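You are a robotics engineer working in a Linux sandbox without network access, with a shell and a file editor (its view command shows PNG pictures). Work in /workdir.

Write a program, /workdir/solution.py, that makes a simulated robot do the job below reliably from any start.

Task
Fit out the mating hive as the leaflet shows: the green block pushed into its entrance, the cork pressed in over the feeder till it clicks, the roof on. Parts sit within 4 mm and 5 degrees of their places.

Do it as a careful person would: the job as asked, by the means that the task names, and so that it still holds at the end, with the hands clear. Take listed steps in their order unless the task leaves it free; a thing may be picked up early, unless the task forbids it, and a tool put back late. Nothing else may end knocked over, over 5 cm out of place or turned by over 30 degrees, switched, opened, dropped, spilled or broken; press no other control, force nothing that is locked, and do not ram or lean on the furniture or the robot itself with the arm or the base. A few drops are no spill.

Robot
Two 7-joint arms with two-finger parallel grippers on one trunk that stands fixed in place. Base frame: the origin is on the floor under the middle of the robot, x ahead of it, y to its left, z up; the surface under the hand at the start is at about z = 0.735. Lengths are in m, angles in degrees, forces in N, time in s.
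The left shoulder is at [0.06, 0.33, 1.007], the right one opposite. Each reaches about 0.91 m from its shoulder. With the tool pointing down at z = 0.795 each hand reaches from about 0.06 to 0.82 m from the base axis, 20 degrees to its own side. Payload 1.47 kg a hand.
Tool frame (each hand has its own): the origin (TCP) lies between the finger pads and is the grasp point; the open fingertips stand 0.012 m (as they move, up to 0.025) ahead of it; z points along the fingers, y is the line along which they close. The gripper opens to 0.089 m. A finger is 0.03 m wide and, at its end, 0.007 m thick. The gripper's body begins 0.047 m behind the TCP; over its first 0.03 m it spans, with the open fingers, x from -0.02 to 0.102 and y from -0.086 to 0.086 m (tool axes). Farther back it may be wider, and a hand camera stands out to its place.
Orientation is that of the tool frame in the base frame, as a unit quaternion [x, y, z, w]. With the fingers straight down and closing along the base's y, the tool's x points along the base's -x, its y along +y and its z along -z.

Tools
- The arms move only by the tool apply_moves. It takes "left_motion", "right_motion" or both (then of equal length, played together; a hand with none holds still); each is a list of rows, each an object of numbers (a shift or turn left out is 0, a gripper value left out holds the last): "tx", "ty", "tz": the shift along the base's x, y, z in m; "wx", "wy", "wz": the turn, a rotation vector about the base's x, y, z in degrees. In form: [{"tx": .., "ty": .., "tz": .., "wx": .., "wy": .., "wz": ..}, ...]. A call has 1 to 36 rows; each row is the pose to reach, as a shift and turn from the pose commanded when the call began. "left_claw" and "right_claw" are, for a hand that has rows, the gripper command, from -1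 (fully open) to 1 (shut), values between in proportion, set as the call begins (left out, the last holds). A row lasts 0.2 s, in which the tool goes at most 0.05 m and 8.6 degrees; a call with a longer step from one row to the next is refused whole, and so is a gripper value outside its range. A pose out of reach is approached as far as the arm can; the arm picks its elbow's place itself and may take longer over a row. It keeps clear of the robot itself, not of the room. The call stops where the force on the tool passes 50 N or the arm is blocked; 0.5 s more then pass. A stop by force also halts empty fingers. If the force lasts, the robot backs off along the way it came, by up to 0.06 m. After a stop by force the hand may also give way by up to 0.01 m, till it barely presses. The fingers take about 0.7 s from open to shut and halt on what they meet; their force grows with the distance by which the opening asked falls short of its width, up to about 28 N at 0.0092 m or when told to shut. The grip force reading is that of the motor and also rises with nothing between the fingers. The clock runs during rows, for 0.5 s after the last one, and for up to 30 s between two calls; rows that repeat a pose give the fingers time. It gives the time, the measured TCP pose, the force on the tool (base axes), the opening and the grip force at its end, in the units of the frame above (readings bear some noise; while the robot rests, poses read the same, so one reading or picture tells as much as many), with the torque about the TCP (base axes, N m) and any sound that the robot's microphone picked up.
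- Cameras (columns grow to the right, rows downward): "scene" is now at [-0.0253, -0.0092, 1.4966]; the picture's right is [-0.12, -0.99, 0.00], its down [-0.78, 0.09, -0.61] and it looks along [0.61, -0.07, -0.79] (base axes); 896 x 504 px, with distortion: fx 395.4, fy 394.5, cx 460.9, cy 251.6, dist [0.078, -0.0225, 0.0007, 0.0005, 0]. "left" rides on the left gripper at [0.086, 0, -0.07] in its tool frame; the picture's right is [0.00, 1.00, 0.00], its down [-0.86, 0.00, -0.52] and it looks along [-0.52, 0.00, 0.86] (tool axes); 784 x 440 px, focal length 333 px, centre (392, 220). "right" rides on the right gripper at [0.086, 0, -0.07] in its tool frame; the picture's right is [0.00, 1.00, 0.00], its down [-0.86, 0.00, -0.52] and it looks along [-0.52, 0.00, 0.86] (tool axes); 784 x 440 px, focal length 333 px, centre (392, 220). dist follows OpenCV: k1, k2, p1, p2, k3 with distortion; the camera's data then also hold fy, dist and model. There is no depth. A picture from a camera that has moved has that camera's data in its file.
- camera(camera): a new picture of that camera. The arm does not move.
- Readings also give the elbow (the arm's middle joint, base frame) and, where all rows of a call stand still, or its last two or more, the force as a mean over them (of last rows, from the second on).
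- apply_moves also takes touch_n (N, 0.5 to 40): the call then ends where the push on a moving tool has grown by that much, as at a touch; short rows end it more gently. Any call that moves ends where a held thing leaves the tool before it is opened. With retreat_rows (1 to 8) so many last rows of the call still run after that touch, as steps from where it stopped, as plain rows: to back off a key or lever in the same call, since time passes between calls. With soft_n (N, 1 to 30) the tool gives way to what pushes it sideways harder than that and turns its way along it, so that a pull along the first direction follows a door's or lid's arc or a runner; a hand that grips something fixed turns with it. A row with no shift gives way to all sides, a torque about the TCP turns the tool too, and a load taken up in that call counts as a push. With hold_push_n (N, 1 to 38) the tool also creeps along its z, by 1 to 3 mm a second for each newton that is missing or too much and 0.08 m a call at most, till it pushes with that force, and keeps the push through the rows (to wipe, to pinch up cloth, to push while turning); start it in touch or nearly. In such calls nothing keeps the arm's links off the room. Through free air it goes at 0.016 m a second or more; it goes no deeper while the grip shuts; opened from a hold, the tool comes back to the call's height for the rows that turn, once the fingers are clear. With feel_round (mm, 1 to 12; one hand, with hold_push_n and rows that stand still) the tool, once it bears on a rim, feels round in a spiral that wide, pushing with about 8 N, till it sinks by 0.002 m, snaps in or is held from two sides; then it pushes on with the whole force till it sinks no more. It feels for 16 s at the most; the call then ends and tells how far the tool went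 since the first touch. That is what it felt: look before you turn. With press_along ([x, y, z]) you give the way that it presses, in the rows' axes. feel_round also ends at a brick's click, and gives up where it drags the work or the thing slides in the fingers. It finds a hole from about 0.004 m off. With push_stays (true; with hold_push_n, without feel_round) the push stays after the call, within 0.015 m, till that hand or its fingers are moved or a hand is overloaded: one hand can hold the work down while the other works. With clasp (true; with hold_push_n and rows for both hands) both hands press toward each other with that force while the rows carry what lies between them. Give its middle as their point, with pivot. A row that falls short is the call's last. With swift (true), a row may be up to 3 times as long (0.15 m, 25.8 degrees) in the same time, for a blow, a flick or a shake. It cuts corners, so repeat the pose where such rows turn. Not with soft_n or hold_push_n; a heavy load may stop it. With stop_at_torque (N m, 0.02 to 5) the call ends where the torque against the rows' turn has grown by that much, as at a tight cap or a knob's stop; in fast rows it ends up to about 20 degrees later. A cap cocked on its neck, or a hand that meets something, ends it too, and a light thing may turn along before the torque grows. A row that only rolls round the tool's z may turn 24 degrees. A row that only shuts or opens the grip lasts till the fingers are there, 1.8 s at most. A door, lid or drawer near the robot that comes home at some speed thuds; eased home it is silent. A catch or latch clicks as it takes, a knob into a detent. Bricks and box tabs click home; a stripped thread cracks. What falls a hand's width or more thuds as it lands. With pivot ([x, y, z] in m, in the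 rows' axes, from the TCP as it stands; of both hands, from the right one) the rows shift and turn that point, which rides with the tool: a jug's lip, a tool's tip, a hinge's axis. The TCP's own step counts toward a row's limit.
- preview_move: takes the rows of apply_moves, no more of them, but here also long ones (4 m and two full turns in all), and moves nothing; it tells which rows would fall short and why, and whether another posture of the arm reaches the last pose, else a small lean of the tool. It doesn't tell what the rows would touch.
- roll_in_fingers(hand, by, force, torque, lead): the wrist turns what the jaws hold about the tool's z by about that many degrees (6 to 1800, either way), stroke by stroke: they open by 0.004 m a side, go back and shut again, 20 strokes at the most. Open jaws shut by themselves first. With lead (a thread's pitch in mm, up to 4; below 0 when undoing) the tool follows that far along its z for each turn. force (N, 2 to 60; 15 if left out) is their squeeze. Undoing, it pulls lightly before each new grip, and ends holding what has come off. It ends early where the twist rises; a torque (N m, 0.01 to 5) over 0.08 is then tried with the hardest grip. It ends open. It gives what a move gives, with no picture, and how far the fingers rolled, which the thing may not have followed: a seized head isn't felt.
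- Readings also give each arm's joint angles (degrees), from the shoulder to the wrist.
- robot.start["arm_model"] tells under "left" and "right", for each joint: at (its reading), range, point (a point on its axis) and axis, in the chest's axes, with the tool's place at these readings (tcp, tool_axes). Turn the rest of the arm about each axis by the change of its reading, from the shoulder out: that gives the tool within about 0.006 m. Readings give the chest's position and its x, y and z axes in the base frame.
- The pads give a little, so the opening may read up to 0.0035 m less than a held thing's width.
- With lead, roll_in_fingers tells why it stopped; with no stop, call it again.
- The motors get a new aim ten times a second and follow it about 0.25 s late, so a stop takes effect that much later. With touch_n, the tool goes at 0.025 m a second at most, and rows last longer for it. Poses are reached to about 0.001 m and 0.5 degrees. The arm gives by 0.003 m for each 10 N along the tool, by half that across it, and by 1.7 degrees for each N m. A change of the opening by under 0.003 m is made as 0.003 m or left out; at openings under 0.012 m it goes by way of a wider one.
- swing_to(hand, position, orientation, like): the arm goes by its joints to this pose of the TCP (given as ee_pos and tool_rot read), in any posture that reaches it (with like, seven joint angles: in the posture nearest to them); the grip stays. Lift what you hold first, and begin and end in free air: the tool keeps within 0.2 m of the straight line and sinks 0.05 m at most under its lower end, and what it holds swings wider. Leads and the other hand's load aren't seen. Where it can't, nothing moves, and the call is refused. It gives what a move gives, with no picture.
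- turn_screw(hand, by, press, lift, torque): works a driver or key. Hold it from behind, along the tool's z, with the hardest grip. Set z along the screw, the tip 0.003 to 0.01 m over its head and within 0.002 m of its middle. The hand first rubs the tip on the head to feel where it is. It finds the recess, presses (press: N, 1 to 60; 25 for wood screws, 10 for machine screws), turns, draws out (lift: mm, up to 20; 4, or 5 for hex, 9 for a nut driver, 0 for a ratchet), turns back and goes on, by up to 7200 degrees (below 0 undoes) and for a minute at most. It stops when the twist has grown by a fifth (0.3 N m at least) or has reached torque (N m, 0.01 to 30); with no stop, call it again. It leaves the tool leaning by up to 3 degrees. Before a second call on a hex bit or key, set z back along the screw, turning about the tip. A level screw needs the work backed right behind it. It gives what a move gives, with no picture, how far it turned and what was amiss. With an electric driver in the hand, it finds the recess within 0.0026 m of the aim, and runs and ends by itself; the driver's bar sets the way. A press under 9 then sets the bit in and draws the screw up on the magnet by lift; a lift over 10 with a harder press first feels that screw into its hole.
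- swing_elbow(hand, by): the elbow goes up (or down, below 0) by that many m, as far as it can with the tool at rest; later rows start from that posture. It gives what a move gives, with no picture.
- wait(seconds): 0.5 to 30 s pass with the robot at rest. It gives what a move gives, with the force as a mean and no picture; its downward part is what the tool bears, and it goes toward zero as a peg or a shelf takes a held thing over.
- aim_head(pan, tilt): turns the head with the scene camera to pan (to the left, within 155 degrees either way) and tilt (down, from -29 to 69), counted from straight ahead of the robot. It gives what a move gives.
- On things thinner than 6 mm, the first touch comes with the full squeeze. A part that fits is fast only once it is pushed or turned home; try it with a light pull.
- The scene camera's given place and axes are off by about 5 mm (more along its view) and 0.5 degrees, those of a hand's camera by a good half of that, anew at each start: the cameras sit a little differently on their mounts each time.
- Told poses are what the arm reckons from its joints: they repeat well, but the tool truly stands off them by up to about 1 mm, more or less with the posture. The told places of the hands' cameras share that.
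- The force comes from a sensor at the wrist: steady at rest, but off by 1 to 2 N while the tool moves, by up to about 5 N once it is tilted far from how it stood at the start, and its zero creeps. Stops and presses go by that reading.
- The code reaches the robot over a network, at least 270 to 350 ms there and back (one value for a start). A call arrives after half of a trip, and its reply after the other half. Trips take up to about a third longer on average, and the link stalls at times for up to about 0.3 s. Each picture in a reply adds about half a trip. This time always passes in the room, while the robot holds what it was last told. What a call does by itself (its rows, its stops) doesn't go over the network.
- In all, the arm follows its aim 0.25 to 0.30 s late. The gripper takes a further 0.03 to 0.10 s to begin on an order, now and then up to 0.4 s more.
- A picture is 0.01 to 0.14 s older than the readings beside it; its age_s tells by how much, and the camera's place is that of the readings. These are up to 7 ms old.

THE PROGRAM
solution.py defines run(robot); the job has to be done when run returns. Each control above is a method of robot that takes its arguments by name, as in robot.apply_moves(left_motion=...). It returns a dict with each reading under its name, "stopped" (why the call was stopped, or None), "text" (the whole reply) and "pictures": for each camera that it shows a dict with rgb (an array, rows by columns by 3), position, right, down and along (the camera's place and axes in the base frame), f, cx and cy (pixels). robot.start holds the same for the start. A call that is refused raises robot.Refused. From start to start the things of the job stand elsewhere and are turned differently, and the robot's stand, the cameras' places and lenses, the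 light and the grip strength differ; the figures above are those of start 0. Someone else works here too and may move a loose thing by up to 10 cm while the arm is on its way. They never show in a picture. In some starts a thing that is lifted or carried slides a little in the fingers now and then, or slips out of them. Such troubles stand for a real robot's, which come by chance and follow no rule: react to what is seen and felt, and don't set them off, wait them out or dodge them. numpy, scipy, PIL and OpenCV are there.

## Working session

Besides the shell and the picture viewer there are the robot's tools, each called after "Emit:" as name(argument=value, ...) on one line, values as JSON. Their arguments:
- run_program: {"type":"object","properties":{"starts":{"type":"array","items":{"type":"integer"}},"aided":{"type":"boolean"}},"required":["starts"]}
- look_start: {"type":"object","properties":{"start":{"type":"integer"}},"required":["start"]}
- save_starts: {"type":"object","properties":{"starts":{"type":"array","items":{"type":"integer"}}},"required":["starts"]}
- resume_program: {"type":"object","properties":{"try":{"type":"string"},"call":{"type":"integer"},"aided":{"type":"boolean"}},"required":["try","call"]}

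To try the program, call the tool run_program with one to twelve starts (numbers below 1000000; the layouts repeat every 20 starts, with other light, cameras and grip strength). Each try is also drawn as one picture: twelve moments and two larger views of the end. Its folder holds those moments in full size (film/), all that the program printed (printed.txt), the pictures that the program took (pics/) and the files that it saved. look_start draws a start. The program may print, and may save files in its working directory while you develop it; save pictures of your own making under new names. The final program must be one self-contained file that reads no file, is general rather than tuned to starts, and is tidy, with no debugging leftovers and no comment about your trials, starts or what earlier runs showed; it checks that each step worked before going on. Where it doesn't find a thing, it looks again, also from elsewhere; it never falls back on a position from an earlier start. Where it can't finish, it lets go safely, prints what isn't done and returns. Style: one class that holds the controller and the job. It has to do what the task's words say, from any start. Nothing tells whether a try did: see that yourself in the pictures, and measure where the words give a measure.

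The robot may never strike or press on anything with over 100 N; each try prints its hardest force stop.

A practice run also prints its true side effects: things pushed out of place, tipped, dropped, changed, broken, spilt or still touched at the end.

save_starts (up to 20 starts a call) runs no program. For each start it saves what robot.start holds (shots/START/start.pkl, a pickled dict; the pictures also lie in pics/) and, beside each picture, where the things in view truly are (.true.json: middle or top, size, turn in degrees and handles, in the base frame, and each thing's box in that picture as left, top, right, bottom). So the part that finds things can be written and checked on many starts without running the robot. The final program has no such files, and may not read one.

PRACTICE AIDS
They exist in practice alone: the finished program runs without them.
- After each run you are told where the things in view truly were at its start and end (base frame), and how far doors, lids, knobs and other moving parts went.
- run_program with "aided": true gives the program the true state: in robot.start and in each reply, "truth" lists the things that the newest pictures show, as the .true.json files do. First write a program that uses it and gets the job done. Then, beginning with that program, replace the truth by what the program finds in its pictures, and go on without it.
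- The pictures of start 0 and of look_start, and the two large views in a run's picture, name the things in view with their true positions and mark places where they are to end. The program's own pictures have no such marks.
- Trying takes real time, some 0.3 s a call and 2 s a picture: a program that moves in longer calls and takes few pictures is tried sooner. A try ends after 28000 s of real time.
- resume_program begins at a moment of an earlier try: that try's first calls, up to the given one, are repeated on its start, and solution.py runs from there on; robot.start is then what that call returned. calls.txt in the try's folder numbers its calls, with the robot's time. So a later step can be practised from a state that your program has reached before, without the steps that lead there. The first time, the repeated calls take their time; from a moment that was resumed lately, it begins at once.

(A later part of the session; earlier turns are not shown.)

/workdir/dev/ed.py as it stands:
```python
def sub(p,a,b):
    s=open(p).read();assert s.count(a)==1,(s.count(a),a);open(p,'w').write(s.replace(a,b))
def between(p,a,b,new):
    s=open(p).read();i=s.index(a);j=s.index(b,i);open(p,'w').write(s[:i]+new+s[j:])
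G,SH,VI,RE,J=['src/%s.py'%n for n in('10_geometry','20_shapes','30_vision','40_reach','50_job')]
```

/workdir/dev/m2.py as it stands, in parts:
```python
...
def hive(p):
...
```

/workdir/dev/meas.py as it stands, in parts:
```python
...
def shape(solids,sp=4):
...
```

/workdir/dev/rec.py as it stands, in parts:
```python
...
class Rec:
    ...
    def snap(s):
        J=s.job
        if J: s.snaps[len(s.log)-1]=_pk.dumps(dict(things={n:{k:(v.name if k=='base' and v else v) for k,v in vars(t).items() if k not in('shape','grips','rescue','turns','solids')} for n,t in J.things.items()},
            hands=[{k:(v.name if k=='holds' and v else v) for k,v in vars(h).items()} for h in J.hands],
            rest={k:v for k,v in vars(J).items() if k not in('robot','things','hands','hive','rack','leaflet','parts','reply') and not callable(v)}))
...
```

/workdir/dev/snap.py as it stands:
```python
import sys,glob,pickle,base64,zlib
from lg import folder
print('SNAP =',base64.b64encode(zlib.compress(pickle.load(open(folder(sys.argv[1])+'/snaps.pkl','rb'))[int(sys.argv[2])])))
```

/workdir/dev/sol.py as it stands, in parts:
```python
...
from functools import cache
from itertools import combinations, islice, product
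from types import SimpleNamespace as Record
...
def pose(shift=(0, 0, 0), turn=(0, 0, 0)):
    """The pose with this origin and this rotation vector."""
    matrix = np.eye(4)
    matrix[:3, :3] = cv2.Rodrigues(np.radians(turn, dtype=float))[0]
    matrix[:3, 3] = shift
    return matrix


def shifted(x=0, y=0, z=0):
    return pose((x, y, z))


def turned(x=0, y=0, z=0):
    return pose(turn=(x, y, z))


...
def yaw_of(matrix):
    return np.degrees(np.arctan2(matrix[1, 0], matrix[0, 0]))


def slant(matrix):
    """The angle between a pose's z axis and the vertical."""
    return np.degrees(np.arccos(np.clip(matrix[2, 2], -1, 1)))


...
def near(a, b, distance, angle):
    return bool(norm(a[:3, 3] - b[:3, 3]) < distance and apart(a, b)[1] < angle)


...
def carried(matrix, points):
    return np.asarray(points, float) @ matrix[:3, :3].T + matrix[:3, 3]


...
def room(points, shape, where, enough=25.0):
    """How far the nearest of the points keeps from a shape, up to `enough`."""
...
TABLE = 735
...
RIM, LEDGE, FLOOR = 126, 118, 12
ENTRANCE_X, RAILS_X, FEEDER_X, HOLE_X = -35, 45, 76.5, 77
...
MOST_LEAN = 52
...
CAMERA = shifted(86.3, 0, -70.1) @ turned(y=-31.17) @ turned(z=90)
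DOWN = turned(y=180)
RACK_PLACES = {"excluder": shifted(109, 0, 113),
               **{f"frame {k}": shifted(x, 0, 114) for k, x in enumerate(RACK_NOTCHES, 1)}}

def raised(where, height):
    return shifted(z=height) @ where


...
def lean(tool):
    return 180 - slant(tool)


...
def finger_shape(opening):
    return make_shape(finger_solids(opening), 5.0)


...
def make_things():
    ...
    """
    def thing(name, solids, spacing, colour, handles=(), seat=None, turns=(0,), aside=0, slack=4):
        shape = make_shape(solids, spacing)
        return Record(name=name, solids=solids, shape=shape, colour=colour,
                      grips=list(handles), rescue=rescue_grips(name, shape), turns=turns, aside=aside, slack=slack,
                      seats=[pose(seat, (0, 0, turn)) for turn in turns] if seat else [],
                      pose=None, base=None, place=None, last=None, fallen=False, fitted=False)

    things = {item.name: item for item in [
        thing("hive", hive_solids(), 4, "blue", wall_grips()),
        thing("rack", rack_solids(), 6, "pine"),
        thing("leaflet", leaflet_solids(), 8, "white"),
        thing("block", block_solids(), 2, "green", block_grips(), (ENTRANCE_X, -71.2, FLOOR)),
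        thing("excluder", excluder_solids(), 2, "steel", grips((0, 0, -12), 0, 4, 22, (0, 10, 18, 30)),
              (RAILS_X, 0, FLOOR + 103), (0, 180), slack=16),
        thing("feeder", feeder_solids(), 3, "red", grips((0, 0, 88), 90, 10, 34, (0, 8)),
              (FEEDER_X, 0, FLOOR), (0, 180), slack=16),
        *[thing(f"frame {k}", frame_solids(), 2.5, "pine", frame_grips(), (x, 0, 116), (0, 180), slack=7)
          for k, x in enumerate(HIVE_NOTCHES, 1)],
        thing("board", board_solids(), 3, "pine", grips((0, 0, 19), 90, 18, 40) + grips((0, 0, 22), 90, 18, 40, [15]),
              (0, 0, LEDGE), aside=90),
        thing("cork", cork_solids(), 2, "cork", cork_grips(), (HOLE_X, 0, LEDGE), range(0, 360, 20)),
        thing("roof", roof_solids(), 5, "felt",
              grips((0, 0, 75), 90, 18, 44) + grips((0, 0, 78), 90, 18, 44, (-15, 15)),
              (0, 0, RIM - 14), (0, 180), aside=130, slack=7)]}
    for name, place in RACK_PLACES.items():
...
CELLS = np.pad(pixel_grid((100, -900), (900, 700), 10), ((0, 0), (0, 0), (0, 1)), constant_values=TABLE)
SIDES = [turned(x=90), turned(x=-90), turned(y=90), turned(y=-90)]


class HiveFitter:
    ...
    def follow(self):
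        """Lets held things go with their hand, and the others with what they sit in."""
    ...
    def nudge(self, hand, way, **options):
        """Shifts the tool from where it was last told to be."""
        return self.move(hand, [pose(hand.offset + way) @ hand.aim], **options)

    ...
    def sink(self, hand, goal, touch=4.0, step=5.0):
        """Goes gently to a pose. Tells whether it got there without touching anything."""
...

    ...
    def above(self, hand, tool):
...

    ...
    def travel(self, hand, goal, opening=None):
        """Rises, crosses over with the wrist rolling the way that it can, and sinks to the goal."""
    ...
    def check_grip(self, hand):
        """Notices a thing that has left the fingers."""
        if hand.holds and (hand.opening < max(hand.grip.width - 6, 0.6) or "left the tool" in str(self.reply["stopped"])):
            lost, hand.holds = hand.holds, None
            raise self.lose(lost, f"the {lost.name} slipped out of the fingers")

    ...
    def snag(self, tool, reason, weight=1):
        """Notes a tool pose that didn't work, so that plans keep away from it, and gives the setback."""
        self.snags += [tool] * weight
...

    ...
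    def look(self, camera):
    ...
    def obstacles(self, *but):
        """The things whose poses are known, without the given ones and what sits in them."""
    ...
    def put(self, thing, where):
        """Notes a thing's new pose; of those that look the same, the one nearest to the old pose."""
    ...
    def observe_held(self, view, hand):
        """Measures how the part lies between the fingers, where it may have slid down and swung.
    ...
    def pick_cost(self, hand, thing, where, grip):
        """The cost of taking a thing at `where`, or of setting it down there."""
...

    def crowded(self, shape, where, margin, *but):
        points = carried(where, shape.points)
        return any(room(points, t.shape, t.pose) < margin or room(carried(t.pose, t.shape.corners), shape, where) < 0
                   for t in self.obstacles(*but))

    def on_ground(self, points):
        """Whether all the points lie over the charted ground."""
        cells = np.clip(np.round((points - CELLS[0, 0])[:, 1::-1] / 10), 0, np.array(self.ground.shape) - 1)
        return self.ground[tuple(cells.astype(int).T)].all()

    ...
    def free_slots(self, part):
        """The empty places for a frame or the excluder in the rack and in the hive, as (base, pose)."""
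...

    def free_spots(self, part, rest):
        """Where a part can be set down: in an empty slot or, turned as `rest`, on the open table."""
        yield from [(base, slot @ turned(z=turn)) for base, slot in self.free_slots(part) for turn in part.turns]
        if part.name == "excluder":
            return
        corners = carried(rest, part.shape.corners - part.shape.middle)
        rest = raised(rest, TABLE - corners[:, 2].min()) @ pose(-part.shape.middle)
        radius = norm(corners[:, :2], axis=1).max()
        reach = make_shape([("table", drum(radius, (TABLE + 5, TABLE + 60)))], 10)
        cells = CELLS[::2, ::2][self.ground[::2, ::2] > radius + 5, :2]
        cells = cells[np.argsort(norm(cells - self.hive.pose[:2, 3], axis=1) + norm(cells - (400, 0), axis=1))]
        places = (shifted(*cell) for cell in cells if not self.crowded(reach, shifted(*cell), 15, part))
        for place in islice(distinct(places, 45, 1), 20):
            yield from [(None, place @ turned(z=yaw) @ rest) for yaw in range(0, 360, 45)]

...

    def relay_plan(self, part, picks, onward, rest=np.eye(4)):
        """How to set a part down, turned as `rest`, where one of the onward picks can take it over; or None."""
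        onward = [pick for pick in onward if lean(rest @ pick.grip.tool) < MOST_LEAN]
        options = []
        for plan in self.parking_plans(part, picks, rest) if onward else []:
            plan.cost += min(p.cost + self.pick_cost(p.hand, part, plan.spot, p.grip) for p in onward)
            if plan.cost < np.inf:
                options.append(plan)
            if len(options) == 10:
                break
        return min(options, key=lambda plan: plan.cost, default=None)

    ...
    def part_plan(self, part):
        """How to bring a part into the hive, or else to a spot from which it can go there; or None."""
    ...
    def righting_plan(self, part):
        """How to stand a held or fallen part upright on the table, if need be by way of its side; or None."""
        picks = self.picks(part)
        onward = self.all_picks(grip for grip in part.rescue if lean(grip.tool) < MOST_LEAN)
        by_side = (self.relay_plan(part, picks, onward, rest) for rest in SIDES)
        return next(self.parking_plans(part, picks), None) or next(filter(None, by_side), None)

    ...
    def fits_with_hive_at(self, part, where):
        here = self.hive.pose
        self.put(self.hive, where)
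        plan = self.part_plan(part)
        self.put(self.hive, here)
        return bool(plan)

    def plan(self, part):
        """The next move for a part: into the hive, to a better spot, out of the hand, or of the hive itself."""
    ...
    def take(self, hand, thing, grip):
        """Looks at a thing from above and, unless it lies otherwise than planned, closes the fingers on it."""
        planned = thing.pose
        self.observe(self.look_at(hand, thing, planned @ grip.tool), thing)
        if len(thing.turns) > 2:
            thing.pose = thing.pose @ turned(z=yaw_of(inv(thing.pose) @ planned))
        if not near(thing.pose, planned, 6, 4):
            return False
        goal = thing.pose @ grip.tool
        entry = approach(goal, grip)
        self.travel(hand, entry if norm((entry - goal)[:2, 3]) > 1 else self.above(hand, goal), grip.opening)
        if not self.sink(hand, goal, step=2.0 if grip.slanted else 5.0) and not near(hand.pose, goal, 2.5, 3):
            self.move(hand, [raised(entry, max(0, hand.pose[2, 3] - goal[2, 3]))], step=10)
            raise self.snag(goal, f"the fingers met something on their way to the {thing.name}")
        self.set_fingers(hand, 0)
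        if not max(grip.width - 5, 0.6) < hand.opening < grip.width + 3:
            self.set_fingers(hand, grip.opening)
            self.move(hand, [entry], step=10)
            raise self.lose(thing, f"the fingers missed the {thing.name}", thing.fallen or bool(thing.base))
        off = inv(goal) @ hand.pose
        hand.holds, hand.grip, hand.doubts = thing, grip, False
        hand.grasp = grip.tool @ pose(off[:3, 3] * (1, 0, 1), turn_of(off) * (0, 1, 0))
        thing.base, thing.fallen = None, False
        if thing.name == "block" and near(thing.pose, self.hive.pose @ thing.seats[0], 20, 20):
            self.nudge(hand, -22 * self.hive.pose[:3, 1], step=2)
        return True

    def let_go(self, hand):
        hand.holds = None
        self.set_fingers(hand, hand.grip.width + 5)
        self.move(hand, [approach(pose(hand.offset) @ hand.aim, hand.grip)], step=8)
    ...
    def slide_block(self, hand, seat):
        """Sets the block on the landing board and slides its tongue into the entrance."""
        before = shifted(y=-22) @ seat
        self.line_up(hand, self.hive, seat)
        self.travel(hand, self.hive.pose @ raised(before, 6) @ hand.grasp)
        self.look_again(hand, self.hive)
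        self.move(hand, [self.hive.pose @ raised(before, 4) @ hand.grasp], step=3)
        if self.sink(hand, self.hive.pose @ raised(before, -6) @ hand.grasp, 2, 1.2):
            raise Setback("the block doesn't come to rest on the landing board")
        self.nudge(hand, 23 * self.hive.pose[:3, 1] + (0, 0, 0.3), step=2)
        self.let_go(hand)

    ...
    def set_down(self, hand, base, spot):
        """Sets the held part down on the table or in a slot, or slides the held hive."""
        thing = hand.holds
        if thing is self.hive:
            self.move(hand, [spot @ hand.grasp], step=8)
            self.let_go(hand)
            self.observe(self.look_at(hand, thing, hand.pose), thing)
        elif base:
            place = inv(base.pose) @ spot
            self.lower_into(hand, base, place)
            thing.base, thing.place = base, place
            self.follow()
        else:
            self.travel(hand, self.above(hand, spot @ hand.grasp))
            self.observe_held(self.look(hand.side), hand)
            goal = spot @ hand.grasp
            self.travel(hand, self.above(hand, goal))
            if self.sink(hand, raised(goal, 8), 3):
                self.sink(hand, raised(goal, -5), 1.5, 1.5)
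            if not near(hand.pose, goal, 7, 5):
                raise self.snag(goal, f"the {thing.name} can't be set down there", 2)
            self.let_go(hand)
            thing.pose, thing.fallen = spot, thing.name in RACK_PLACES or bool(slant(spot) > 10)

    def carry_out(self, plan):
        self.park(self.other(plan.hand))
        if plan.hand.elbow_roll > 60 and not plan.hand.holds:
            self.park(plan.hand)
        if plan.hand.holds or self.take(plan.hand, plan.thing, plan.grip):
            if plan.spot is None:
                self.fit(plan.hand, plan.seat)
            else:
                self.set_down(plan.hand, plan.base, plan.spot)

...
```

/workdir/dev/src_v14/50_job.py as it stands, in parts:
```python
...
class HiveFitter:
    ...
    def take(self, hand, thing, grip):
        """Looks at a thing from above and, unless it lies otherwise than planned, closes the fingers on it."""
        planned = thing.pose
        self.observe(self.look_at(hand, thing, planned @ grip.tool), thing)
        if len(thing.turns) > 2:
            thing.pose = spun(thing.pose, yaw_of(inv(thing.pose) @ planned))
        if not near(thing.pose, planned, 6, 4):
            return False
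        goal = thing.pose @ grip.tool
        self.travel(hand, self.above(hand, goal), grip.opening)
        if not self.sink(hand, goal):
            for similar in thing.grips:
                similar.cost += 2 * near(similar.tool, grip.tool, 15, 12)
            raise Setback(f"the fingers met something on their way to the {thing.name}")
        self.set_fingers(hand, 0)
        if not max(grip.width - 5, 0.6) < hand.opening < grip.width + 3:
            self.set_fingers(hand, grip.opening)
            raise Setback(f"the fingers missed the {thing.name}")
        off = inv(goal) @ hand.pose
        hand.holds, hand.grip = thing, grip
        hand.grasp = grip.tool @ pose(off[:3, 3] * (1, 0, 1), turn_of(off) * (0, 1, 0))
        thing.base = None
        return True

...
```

```bash
cd /workdir/dev; cat > e.py <<'E'
from ed import *
between(J,'    def crowded','    def on_ground','''    def crowded(self, shape, where, margin, *but):
        """Whether a shape in this pose comes within a margin of the known things, but for the given ones."""
        points = carried(where, shape.points)
        return any(room(points, t.shape, t.pose) < margin or room(carried(t.pose, t.shape.points), shape, where, 1) < 0
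                   for t in self.obstacles(*but))

''')
between(J,'    def free_spots','    def relay_plan','''    def table_spots(self, part, rest):
        """The poses, turned as `rest`, in which a part can lie on the open table; the handiest come first."""
        corners = carried(rest, part.shape.corners - part.shape.middle)
        rest = raised(rest, TABLE - corners[:, 2].min()) @ pose(-part.shape.middle)
        cells = CELLS[::4, ::4][self.ground[::4, ::4] > np.ptp(corners[:, :2], axis=0).min() / 2 + 10, :2]
        cells = cells[np.argsort(norm(cells - self.hive.pose[:2, 3], axis=1) + norm(cells - (400, 0), axis=1))]
        spots = (shifted(*cell) @ turned(z=yaw) @ rest for cell in cells for yaw in range(0, 360, 45))
        return (spot for spot in spots
                if self.on_ground(carried(spot, part.shape.corners)) and not self.crowded(part.shape, spot, 20, part))

    def parking_plans(self, part, picks, rest=np.eye(4)):
        """For each free slot and spot, the best of the picks with which a part can be set down, turned as `rest`."""
        picks = [pick for pick in picks if lean(rest @ pick.grip.tool) < MOST_LEAN][:20]
        middle = pose(part.shape.middle)
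        slots = [(base, slot @ turned(z=turn) @ middle @ rest @ inv(middle), picks)
                 for base, slot in self.free_slots(part) for turn in part.turns]
        if part.name == "excluder":
            places = [slot for slot in slots if slot[0] is self.rack]
        else:
            square = [pick for pick in picks if not (pick.grip.slanted or pick.hand.doubts or slant(rest) > 1)]
            places = chain(((base, spot, square) for base, spot, _ in slots),
                           ((None, spot, picks) for spot in islice(self.table_spots(part, rest), 240)))
        for base, spot, able in places if picks else []:
            risk = 4 * (part.name in RACK_PLACES and not base)
            plans = [Record(thing=part, hand=p.hand, grip=p.grip, base=base, spot=spot,
                            cost=p.cost + risk + self.pick_cost(p.hand, part, spot, p.grip)) for p in able]
            yield from [plan for plan in sorted(plans, key=lambda plan: plan.cost)[:1] if plan.cost < np.inf]

''')
sub(G,'from itertools import combinations, islice, product','from itertools import chain, combinations, islice, product')
sub(J,"for rest in SIDES)","for rest in part.sides)")
sub(J,"SIDES = [turned(x=90), turned(x=-90), turned(y=90), turned(y=-90)]\n","")
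sub(RE,"DOWN = turned(y=180)\n","DOWN = turned(y=180)\nSIDES = [turned(x=90), turned(x=-90), turned(y=90), turned(y=-90)]\n")
sub(RE,"aside=0, slack=4):","aside=0, slack=4, sides=SIDES):")
sub(RE,"aside=aside, slack=slack,\n","aside=aside, slack=slack,\n                      sides=sides,\n")
sub(RE,"(RAILS_X, 0, FLOOR + 103), (0, 180), slack=16)","(RAILS_X, 0, FLOOR + 103), (0, 180), slack=16, sides=SIDES[:2])")
sub(RE,"(x, 0, 116), (0, 180), slack=7)","(x, 0, 116), (0, 180), slack=7, sides=SIDES[2:])")
sub(J,'''        plan = self.part_plan(part)
        self.put(self.hive, here)''','''        plan = self.part_plan(part) or part.fallen and self.righting_plan(part)
        self.put(self.hive, here)''')
sub(J,'''        hand.holds, hand.grip, hand.doubts = thing, grip, False
''','''        hand.holds, hand.grip = thing, grip
''')
sub(J,'''        thing.base, thing.fallen = None, False
        if thing.name == "block" and near(thing.pose, self.hive.pose @ thing.seats[0], 20, 20):
            self.nudge(hand, -22 * self.hive.pose[:3, 1], step=2)
        return True

    def let_go(self, hand):
        hand.holds = None
''','''        loose, thing.base, thing.fallen = thing.fallen or thing.name == "block", None, False
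        if loose:
            self.work_free(hand)
        return True

    def work_free(self, hand):
        """Draws the held part sideways where it would rub on other things on its way up."""
        part = hand.holds
        points = np.vstack([carried(part.pose, part.shape.points),
                            carried(hand.pose, finger_shape(round(hand.grip.width)).points)])

        def rubbing(shift):
            way = [(*shift * share, 1) for share in (0.3, 0.6, 1)] + [(*shift, z) for z in (6, 15, 30, 60, 90)]
            return norm(shift) / 5 + sum(4 - room(points + p, t.shape, t.pose, 4) for p in way for t in self.obstacles(part))

        shifts = [size * turned(z=yaw)[:2, 0] for size in (0, 6, 12, 24) for yaw in yaw_of(part.pose) + np.arange(0, 360, 45)]
        shift = min(shifts, key=rubbing)
        if shift.any():
            self.nudge(hand, (*shift, 0.5), step=2)

    def let_go(self, hand):
        hand.holds, hand.doubts = None, False
''')
sub(J,'''            lost, hand.holds = hand.holds, None
''','''            lost, hand.holds, hand.doubts = hand.holds, None, False
''')
sub(J,'''        if self.sink(hand, self.hive.pose @ raised(before, -6) @ hand.grasp, 2, 1.2):
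            raise''','''        in_air = self.sink(hand, self.hive.pose @ raised(before, -6) @ hand.grasp, 2, 1.2)
        if in_air or hand.holds.pose[2, 3] > (self.hive.pose @ seat)[2, 3] + 5:
            hand.doubts = True
            raise''')
between(J,'''            thing.base, thing.place = base, place
            self.follow()''','    def carry_out','''            thing.base, thing.place, thing.fallen = base, place, bool(slant(spot) > 10)
            self.follow()
        else:
            self.travel(hand, self.above(hand, spot @ hand.grasp))
            self.observe_held(self.look(hand.side), hand)
            goal = spot @ hand.grasp
            self.travel(hand, self.above(hand, goal))
            in_air = self.sink(hand, raised(goal, 8), 3) and self.sink(hand, raised(goal, -12), 1.5, 1.5)
            if in_air or not near(hand.pose, goal, 18, 5):
                raise self.snag(goal, f"the {thing.name} can't be set down there", 2)
            self.let_go(hand)
            thing.pose, thing.fallen = spot, thing.name in RACK_PLACES or bool(slant(spot) > 10)

''')
sub('rec.py',"'rescue','turns','solids')","'rescue','turns','solids','sides')")
E
python3 e.py; grep -n "chain" src/*.py | grep -v "chained\|# " | head -40
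```

```text
src/10_geometry.py:9:from itertools import chain, combinations, islice, product
src/30_vision.py:151:def edge_errors(unknowns, view, chain, edges):
src/30_vision.py:158:    for (slot, item), (place, link) in product(enumerate(unknowns), enumerate(chain, 1)):
src/30_vision.py:169:    A sighting is (view, shape, chain); the product of its chain of poses and unknowns is
src/30_vision.py:179:            for (view, _, chain), edges in zip(sightings, found):
src/30_vision.py:180:                errors, slopes = edge_errors(unknowns, view, chain, edges)
src/30_vision.py:259:    """The chain for fitting a shape whose spread is given about its middle, with z along the vertical."""
src/30_vision.py:266:    chain = levelled(shape, start, spread)
src/30_vision.py:267:    found = adjust(chain[:1], [(view, shape, [inv(view.pose)] + chain) for view in views], reaches)
src/30_vision.py:276:    chain = [inv(view.pose)] + levelled(shape, where, spread)
src/30_vision.py:278:    return np.sqrt(np.diag(inv(slopes.T @ slopes + np.diag(chain[1].spread ** -2.0))).max())
src/50_job.py:288:            chain = [inv(view.pose) @ hand.pose @ plumb, slide, inv(hand.grasp @ plumb)]
src/50_job.py:289:            share = adjust([slide], [(view, shape, chain)], (9, 4, 2))[0].share
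src/50_job.py:290:            share += adjust([unknown(np.eye(4), ANYHOW)], [(view, ends, chain)], [2])[0].share / 2
src/50_job.py:527:            places = chain(((base, spot, square) for base, spot, _ in slots),
```

```bash
cd /workdir/dev; ls; wc -l src/*; cat r.sh build.sh dropbuild.sh ed.py
```

```text
a1.py
a2.py
a3.py
a4.py
base.py
build.sh
c1.pkl
c1.py
c2.py
calls.py
cases.py
col.py
col2.pkl
col2.py
col3.py
col4.py
drop.py
drop0.py
dropbuild.sh
drv.py
e.py
e1.py
e2.py
e3.py
e4.py
e5.py
ed.py
h1.py
h2.py
h3.py
heldset.py
hs.py
kin.py
leaf.json
lg.py
m1.pkl
m1.py
m2.py
m3.pkl
m3.py
m4.py
m5.pkl
m5.py
m6.py
meas.py
mont.py
near.py
o1.txt
o2.txt
og.txt
r.sh
rec.py
reg.py
rp.py
rq.py
rs.py
sl.py
snap.py
sol.py
src
src_v1
src_v14
src_v21
src_v26
st.py
t1.py
t2.py
t3.py
t4.py
t5.py
top.py
tr.py
v1.py
w1.py
x.py
y.py
  135 src/10_geometry.py
  130 src/20_shapes.py
  398 src/30_vision.py
  198 src/40_reach.py
  899 src/50_job.py
 1760 total
#!/bin/sh
cd /workdir/dev; export OMP_NUM_THREADS=1 OPENBLAS_NUM_THREADS=1; rm -f /workdir/pics/a.png; ./build.sh; python3 "$@"
#!/bin/sh
# build.sh [final | drv.py [RUN CALL]]
cd /workdir/dev
cat src/*.py > sol.py
if [ "$1" = final ]; then cp sol.py ../solution.py
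elif [ -n "$1" ]; then { cat sol.py rec.py; [ -n "$2" ] && python3 snap.py $2 $3; cat "$1"; } > ../solution.py; fi
#!/bin/sh
# dropbuild.sh SALT "dict(...)" [RUN CALL]
cd /workdir/dev
{ cat drv.py drop0.py; echo "SALT=$1"; echo "CHANCE=$2"; } > drop.py; ./build.sh drop.py $3 $4
def sub(p,a,b):
    s=open(p).read();assert s.count(a)==1,(s.count(a),a);open(p,'w').write(s.replace(a,b))
def between(p,a,b,new):
    s=open(p).read();i=s.index(a);j=s.index(b,i);open(p,'w').write(s[:i]+new+s[j:])
G,SH,VI,RE,J=['src/%s.py'%n for n in('10_geometry','20_shapes','30_vision','40_reach','50_job')]
```

```bash
cd /workdir/dev; cat src/10_geometry.py src/20_shapes.py
```

```text
"""Fits out the mating hive: entrance block, queen excluder, feeder, frames, crown board, cork, roof.

Every thing has a model made of convex solids. The models are matched to the pictures to find the
things, and they are used to choose grasps that leave room for the hand. Lengths are in mm, angles
in degrees, forces in N; a pose is a 4 x 4 matrix.
"""
from contextlib import suppress
from functools import cache
from itertools import chain, combinations, islice, product
from types import SimpleNamespace as Record

import cv2
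import numpy as np
from numpy.linalg import inv, norm
from scipy.spatial import ConvexHull
from scipy.spatial.transform import Rotation


# ---------------------------------------------------------------- geometry

def pose(shift=(0, 0, 0), turn=(0, 0, 0)):
    """The pose with this origin and this rotation vector."""
    matrix = np.eye(4)
    matrix[:3, :3] = cv2.Rodrigues(np.radians(turn, dtype=float))[0]
    matrix[:3, 3] = shift
    return matrix


def shifted(x=0, y=0, z=0):
    return pose((x, y, z))


def turned(x=0, y=0, z=0):
    return pose(turn=(x, y, z))


def turn_of(matrix):
    return Rotation.from_matrix(matrix[:3, :3]).as_rotvec(degrees=True)


def yaw_of(matrix):
    return np.degrees(np.arctan2(matrix[1, 0], matrix[0, 0]))


def slant(matrix):
    """The angle between a pose's z axis and the vertical."""
    return np.degrees(np.arccos(np.clip(matrix[2, 2], -1, 1)))


def apart(a, b):
    """The distance and the angle between two poses."""
    return norm(a[:3, 3] - b[:3, 3]), norm(turn_of(inv(a) @ b))


def near(a, b, distance, angle):
    return bool(norm(a[:3, 3] - b[:3, 3]) < distance and apart(a, b)[1] < angle)


def changed(record, **fields):
    return Record(**{**vars(record), **fields})


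def carried(matrix, points):
    return np.asarray(points, float) @ matrix[:3, :3].T + matrix[:3, 3]


def unit(vectors):
    return vectors / (norm(vectors, axis=-1, keepdims=True) + 1e-12)


def box(x, y, z):
    """Corners of a box; each extent is a pair of limits or a half width."""
    return np.array(list(product(*[(-e, e) if np.isscalar(e) else e for e in (x, y, z)])), float)


def drum(radius, z, x=0):
    """Corners of an upright cylinder between the two heights z."""
    angles = np.radians(np.arange(0, 360, 15))
    return np.array([(x + radius * np.cos(a), radius * np.sin(a), h) for a in angles for h in z])


def make_shape(solids, spacing=3.0):
    """Turns (colour, corners) solids into face planes and points along the edges."""
    planes, colours, owner, points, tangents = [], [], [], [], []
    for index, (colour, corners) in enumerate(solids):
        faces = ConvexHull(corners).equations
        faces = faces[np.unique(faces.round(4) + 0.0, axis=0, return_index=True)[1]]
        planes += list(faces)
        colours += [list(COLOURS).index(colour)] * len(faces)
        owner += [index] * len(faces)
        on_face = np.abs(corners @ faces[:, :3].T + faces[:, 3]) < 1e-3
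        for a, b in combinations(range(len(corners)), 2):
            if np.sum(on_face[a] & on_face[b]) >= 2:
                edge = corners[b] - corners[a]
                count = max(1, round(norm(edge) / spacing))
                points += [corners[a] + edge * (k + 0.5) / count for k in range(count)]
                tangents += [unit(edge)] * count
    planes, corners = np.array(planes), np.vstack([corners for _, corners in solids])
    low, high = corners.min(0), corners.max(0)
    return Record(normals=planes[:, :3], offsets=-planes[:, 3], colours=np.array(colours),
                  owner=np.array(owner), first=np.searchsorted(owner, range(len(solids))),
                  points=np.array(points), tangents=np.array(tangents), corners=corners,
                  low=low, high=high, middle=(low + high) / 2)


def cast(shape, in_camera, rays):
    """Depth at which each camera ray meets the shape (or inf), and the face it meets (or -1)."""
    to_shape = inv(in_camera)
    origin, rays = to_shape[:3, 3], rays @ to_shape[:3, :3].T + 1e-9
    depth, face = np.full(len(rays), np.inf), np.full(len(rays), -1)
    bounds = np.sort([(shape.low - origin) / rays, (shape.high - origin) / rays], axis=0)
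    near = np.flatnonzero(np.maximum(bounds[0].max(1), 0) < bounds[1].min(1))
    if len(near):
        slope = rays[near] @ shape.normals.T + 1e-12
        cross = (shape.offsets - shape.normals @ origin) / slope
        inward = np.where(slope < 0, cross, -np.inf)
        enter = np.maximum.reduceat(inward, shape.first, axis=1)
        leave = np.minimum.reduceat(np.where(slope > 0, cross, np.inf), shape.first, axis=1)
        enter[(enter >= leave) | (enter <= 0)] = np.inf
        depth[near] = enter.min(1)
        face[near] = np.where(shape.owner == enter.argmin(1)[:, None], inward, -np.inf).argmax(1)
        face[np.isinf(depth)] = -1
    return depth, face


def room(points, shape, where, enough=25.0):
    """How far the nearest of the points keeps from a shape, up to `enough`."""
    local = (points - where[:3, 3]) @ where[:3, :3]
    local = local[np.all((local > shape.low - enough) & (local < shape.high + enough), axis=1)]
    if not len(local):
        return enough
    outside = np.maximum.reduceat(local @ shape.normals.T - shape.offsets, shape.first, axis=1)
    return min(enough, outside.min())


# ---------------------------------------------------------------- the things

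# Mean and spread of each colour's tint: red over green, blue over green and lightness (see tint_of).
COLOURS = {
    "blue": ((-0.47, 0.54, 0.0), (0.11, 0.13, 1.3)),
    "red": ((1.9, -0.14, -1.0), (0.42, 0.14, 0.9)),
    "green": ((-0.93, -0.54, -0.7), (0.17, 0.14, 0.9)),
    "yellow": ((0.28, -1.39, -0.1), (0.09, 0.2, 0.9)),
    "felt": ((-0.33, -0.01, -0.5), (0.07, 0.06, 0.45)),
    "pine": ((0.32, -0.48, 0.4), (0.08, 0.08, 1.1)),
    "ply": ((0.29, -0.44, -0.4), (0.07, 0.08, 1.0)),
    "beech": ((0.5, -0.43, -0.3), (0.07, 0.08, 1.0)),
    "cork": ((0.49, -0.48, 0.1), (0.07, 0.07, 0.8)),
    "wax": ((0.58, -1.3, -1.0), (0.12, 0.3, 0.8)),
    "steel": ((-0.06, 0.15, 0.2), (0.11, 0.14, 1.4)),
    "white": ((-0.04, 0.04, 0.7), (0.1, 0.1, 0.9)),
    "black": ((-0.05, 0.12, -1.5), (0.1, 0.1, 0.5)),
    "hole": ((0.3, -0.15, -1.7), (0.3, 0.18, 0.55)),
    "table": ((0.34, -0.15, -0.8), (0.08, 0.06, 0.45)),
}
COLOUR_MEANS, COLOUR_SPREADS = np.transpose(list(COLOURS.values()), (1, 0, 2))

TABLE = 735
# The hive's x runs toward the feeder's bay, and the entrance is in the wall at -y.
RIM, LEDGE, FLOOR = 126, 118, 12
ENTRANCE_X, RAILS_X, FEEDER_X, HOLE_X = -35, 45, 76.5, 77
HIVE_NOTCHES = (19, -15, -49, -83)
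RACK_NOTCHES = (63, 21, -21, -63)


def hive_solids():
    door = (ENTRANCE_X - 25, ENTRANCE_X + 25)
    solids = [("ply", box(114, 68, (0, FLOOR))),
              ("yellow", box((-85, 15), (-108, -68), (0, FLOOR))),
              ("blue", box((-114, door[0]), (-68, -52), (FLOOR, 102))),
              ("blue", box(door, (-68, -52), (31, 102))),
              ("blue", box((door[1], 114), (-68, -52), (FLOOR, 102))),
              ("blue", box(114, (52, 68), (FLOOR, 102)))]
    teeth = np.reshape(sorted([-107, 107] + [x + e for x in HIVE_NOTCHES for e in (-9, 9)]), (-1, 2))
    for side in (-1, 1):
        ledge = (52 * side, 61 * side)
        solids += [("blue", box((102 * side, 114 * side), 52, (FLOOR, 102))),
                   ("blue", box((107 * side, 114 * side), 61, (102, RIM))),
                   ("blue", box(114, (61 * side, 68 * side), (102, RIM))),
                   ("ply", box((102 * side, 107 * side), 52, (102, LEDGE)))]
        solids += [("ply", box((RAILS_X + 3 * s, RAILS_X + 6.5 * s), (47 * side, 52 * side), (FLOOR, 102)))
                   for s in (-1, 1)]
        solids += [("ply", np.vstack([box((a, b), ledge, (102, LEDGE - 2)),
                                      box((a + 2, b - 2), ledge, [LEDGE])])) for a, b in teeth]
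    return solids


def frame_solids():
    return [("pine", box(8, 60, (-14, 0))), ("pine", box(7, 40.5, (-96, -91))),
            ("pine", box(7, (-47, -40.5), (-96, -14))), ("pine", box(7, (40.5, 47), (-96, -14))),
            ("wax", box(1, 40.5, (-91, -14)))]


def excluder_solids():
    return [("steel", box(2, 51, (-103, 0)))]


def rack_solids():
    solids = [("beech", box((-88, 131), 66, (0, 10)))]
    teeth = np.reshape(sorted([-87, 87] + [x + e for x in RACK_NOTCHES for e in (-10.5, 10.5)]), (-1, 2))
    for side in (-1, 1):
        rail = (52 * side, 66 * side)
        solids += [("beech", box(87, rail, (85, 100))),
                   ("beech", box((109 + 4.5 * side, 109 + 14 * side), 45, (10, 35)))]
        solids += [("beech", box(tuple(x), rail, (100, 104))) for x in teeth]
        solids += [("beech", box(tuple(x), rail, (10, 85))) for x in teeth[[0, -1]]]
    return solids


def feeder_solids():
    solids = [("red", box(20, 47, (0, 3))), ("white", box(20, 5, (58, 102)))]
    for side in (-1, 1):
        solids += [("red", box((20 * side, 23 * side), 50, (0, 102))),
                   ("red", box(20, (47 * side, 50 * side), (0, 102)))]
    return solids


def block_solids():
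    return [("green", np.vstack([box(29, (-19, 3), (0.9, 21.1)), box(29, (-18.1, 2.1), (0, 22))])),
            ("green", np.vstack([box(24, (2, 17.5), (0, 18)), box(22, [19], (1.5, 16.5))]))]


def board_solids():
    return [("pine", box(106, 60, (0, 6))), ("beech", box(40, 9, (6, 24))),
            ("hole", drum(11, (1, 6.02), HOLE_X))]


def cork_solids():
    return [("cork", np.vstack([drum(15, (6, 22.5)), drum(13.6, [24])])), ("cork", drum(10.5, (0, 6)))]


def roof_solids():
    solids = [("white", np.vstack([box(123, 77, (0, 34)), box(123, [0], [58])])),
              ("white", box(128, 9, (60, 82)))]
    return solids + [("felt", np.vstack([box(128, [0], (59, 63)), box(128, [y], (33.5, 37.5))]))
                     for y in (-83, 83)]


def leaflet_solids():
    return [("white", np.vstack([box(210, (-97, -92), [4]), box(210, (53, 58), [265])]))]


def fingertip(opening):
    """How far the fingertips stand ahead of the TCP; the fingers swing on links 55 long."""
    return np.sqrt(55 ** 2 - (opening / 2 - 8.9) ** 2) - 30.5


def finger_solids(opening):
    """For each finger its pad, plate, rib, joint and link; the link's knuckle swings out as the fingers shut."""
    out, back = 54.5 - 0.133 * opening, -65 - 0.18 * opening
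    link = np.vstack([box(9, (8, 22), [-50]), box(9, [out], (back - 3, back + 5)), box(9, [out - 28], [back - 20])])
    pieces = (box(15.2, (0.4, 2), (-38, -0.5)), box(16.3, (2, 6.9), (-37, -2.7)),
              box(10.8, (6.9, 12), (-45, -11)), box(17, (5, 19), (-54, -38)), link)
    return [("black", (corners + (0, opening / 2, fingertip(opening))) * (1, side, 1))
            for side in (-1, 1) for corners in pieces]


def wrist_solids():
    """The gripper's body, the wrist and its bulge behind it, and the hand camera on its bracket."""
    return [("white", np.vstack([box(20, 50, [-47]), box(25, 52, [-85]), drum(37, [-150])])),
            ("white", drum(39, (-290, -150))),
            ("white", box((-54, -20), 19, (-150, -82))),
            ("black", np.vstack([box([20], 22, (-110, -67)), box([97], 15, (-100, -66)),
                                 box([105], 15, (-95, -82))]))]
```

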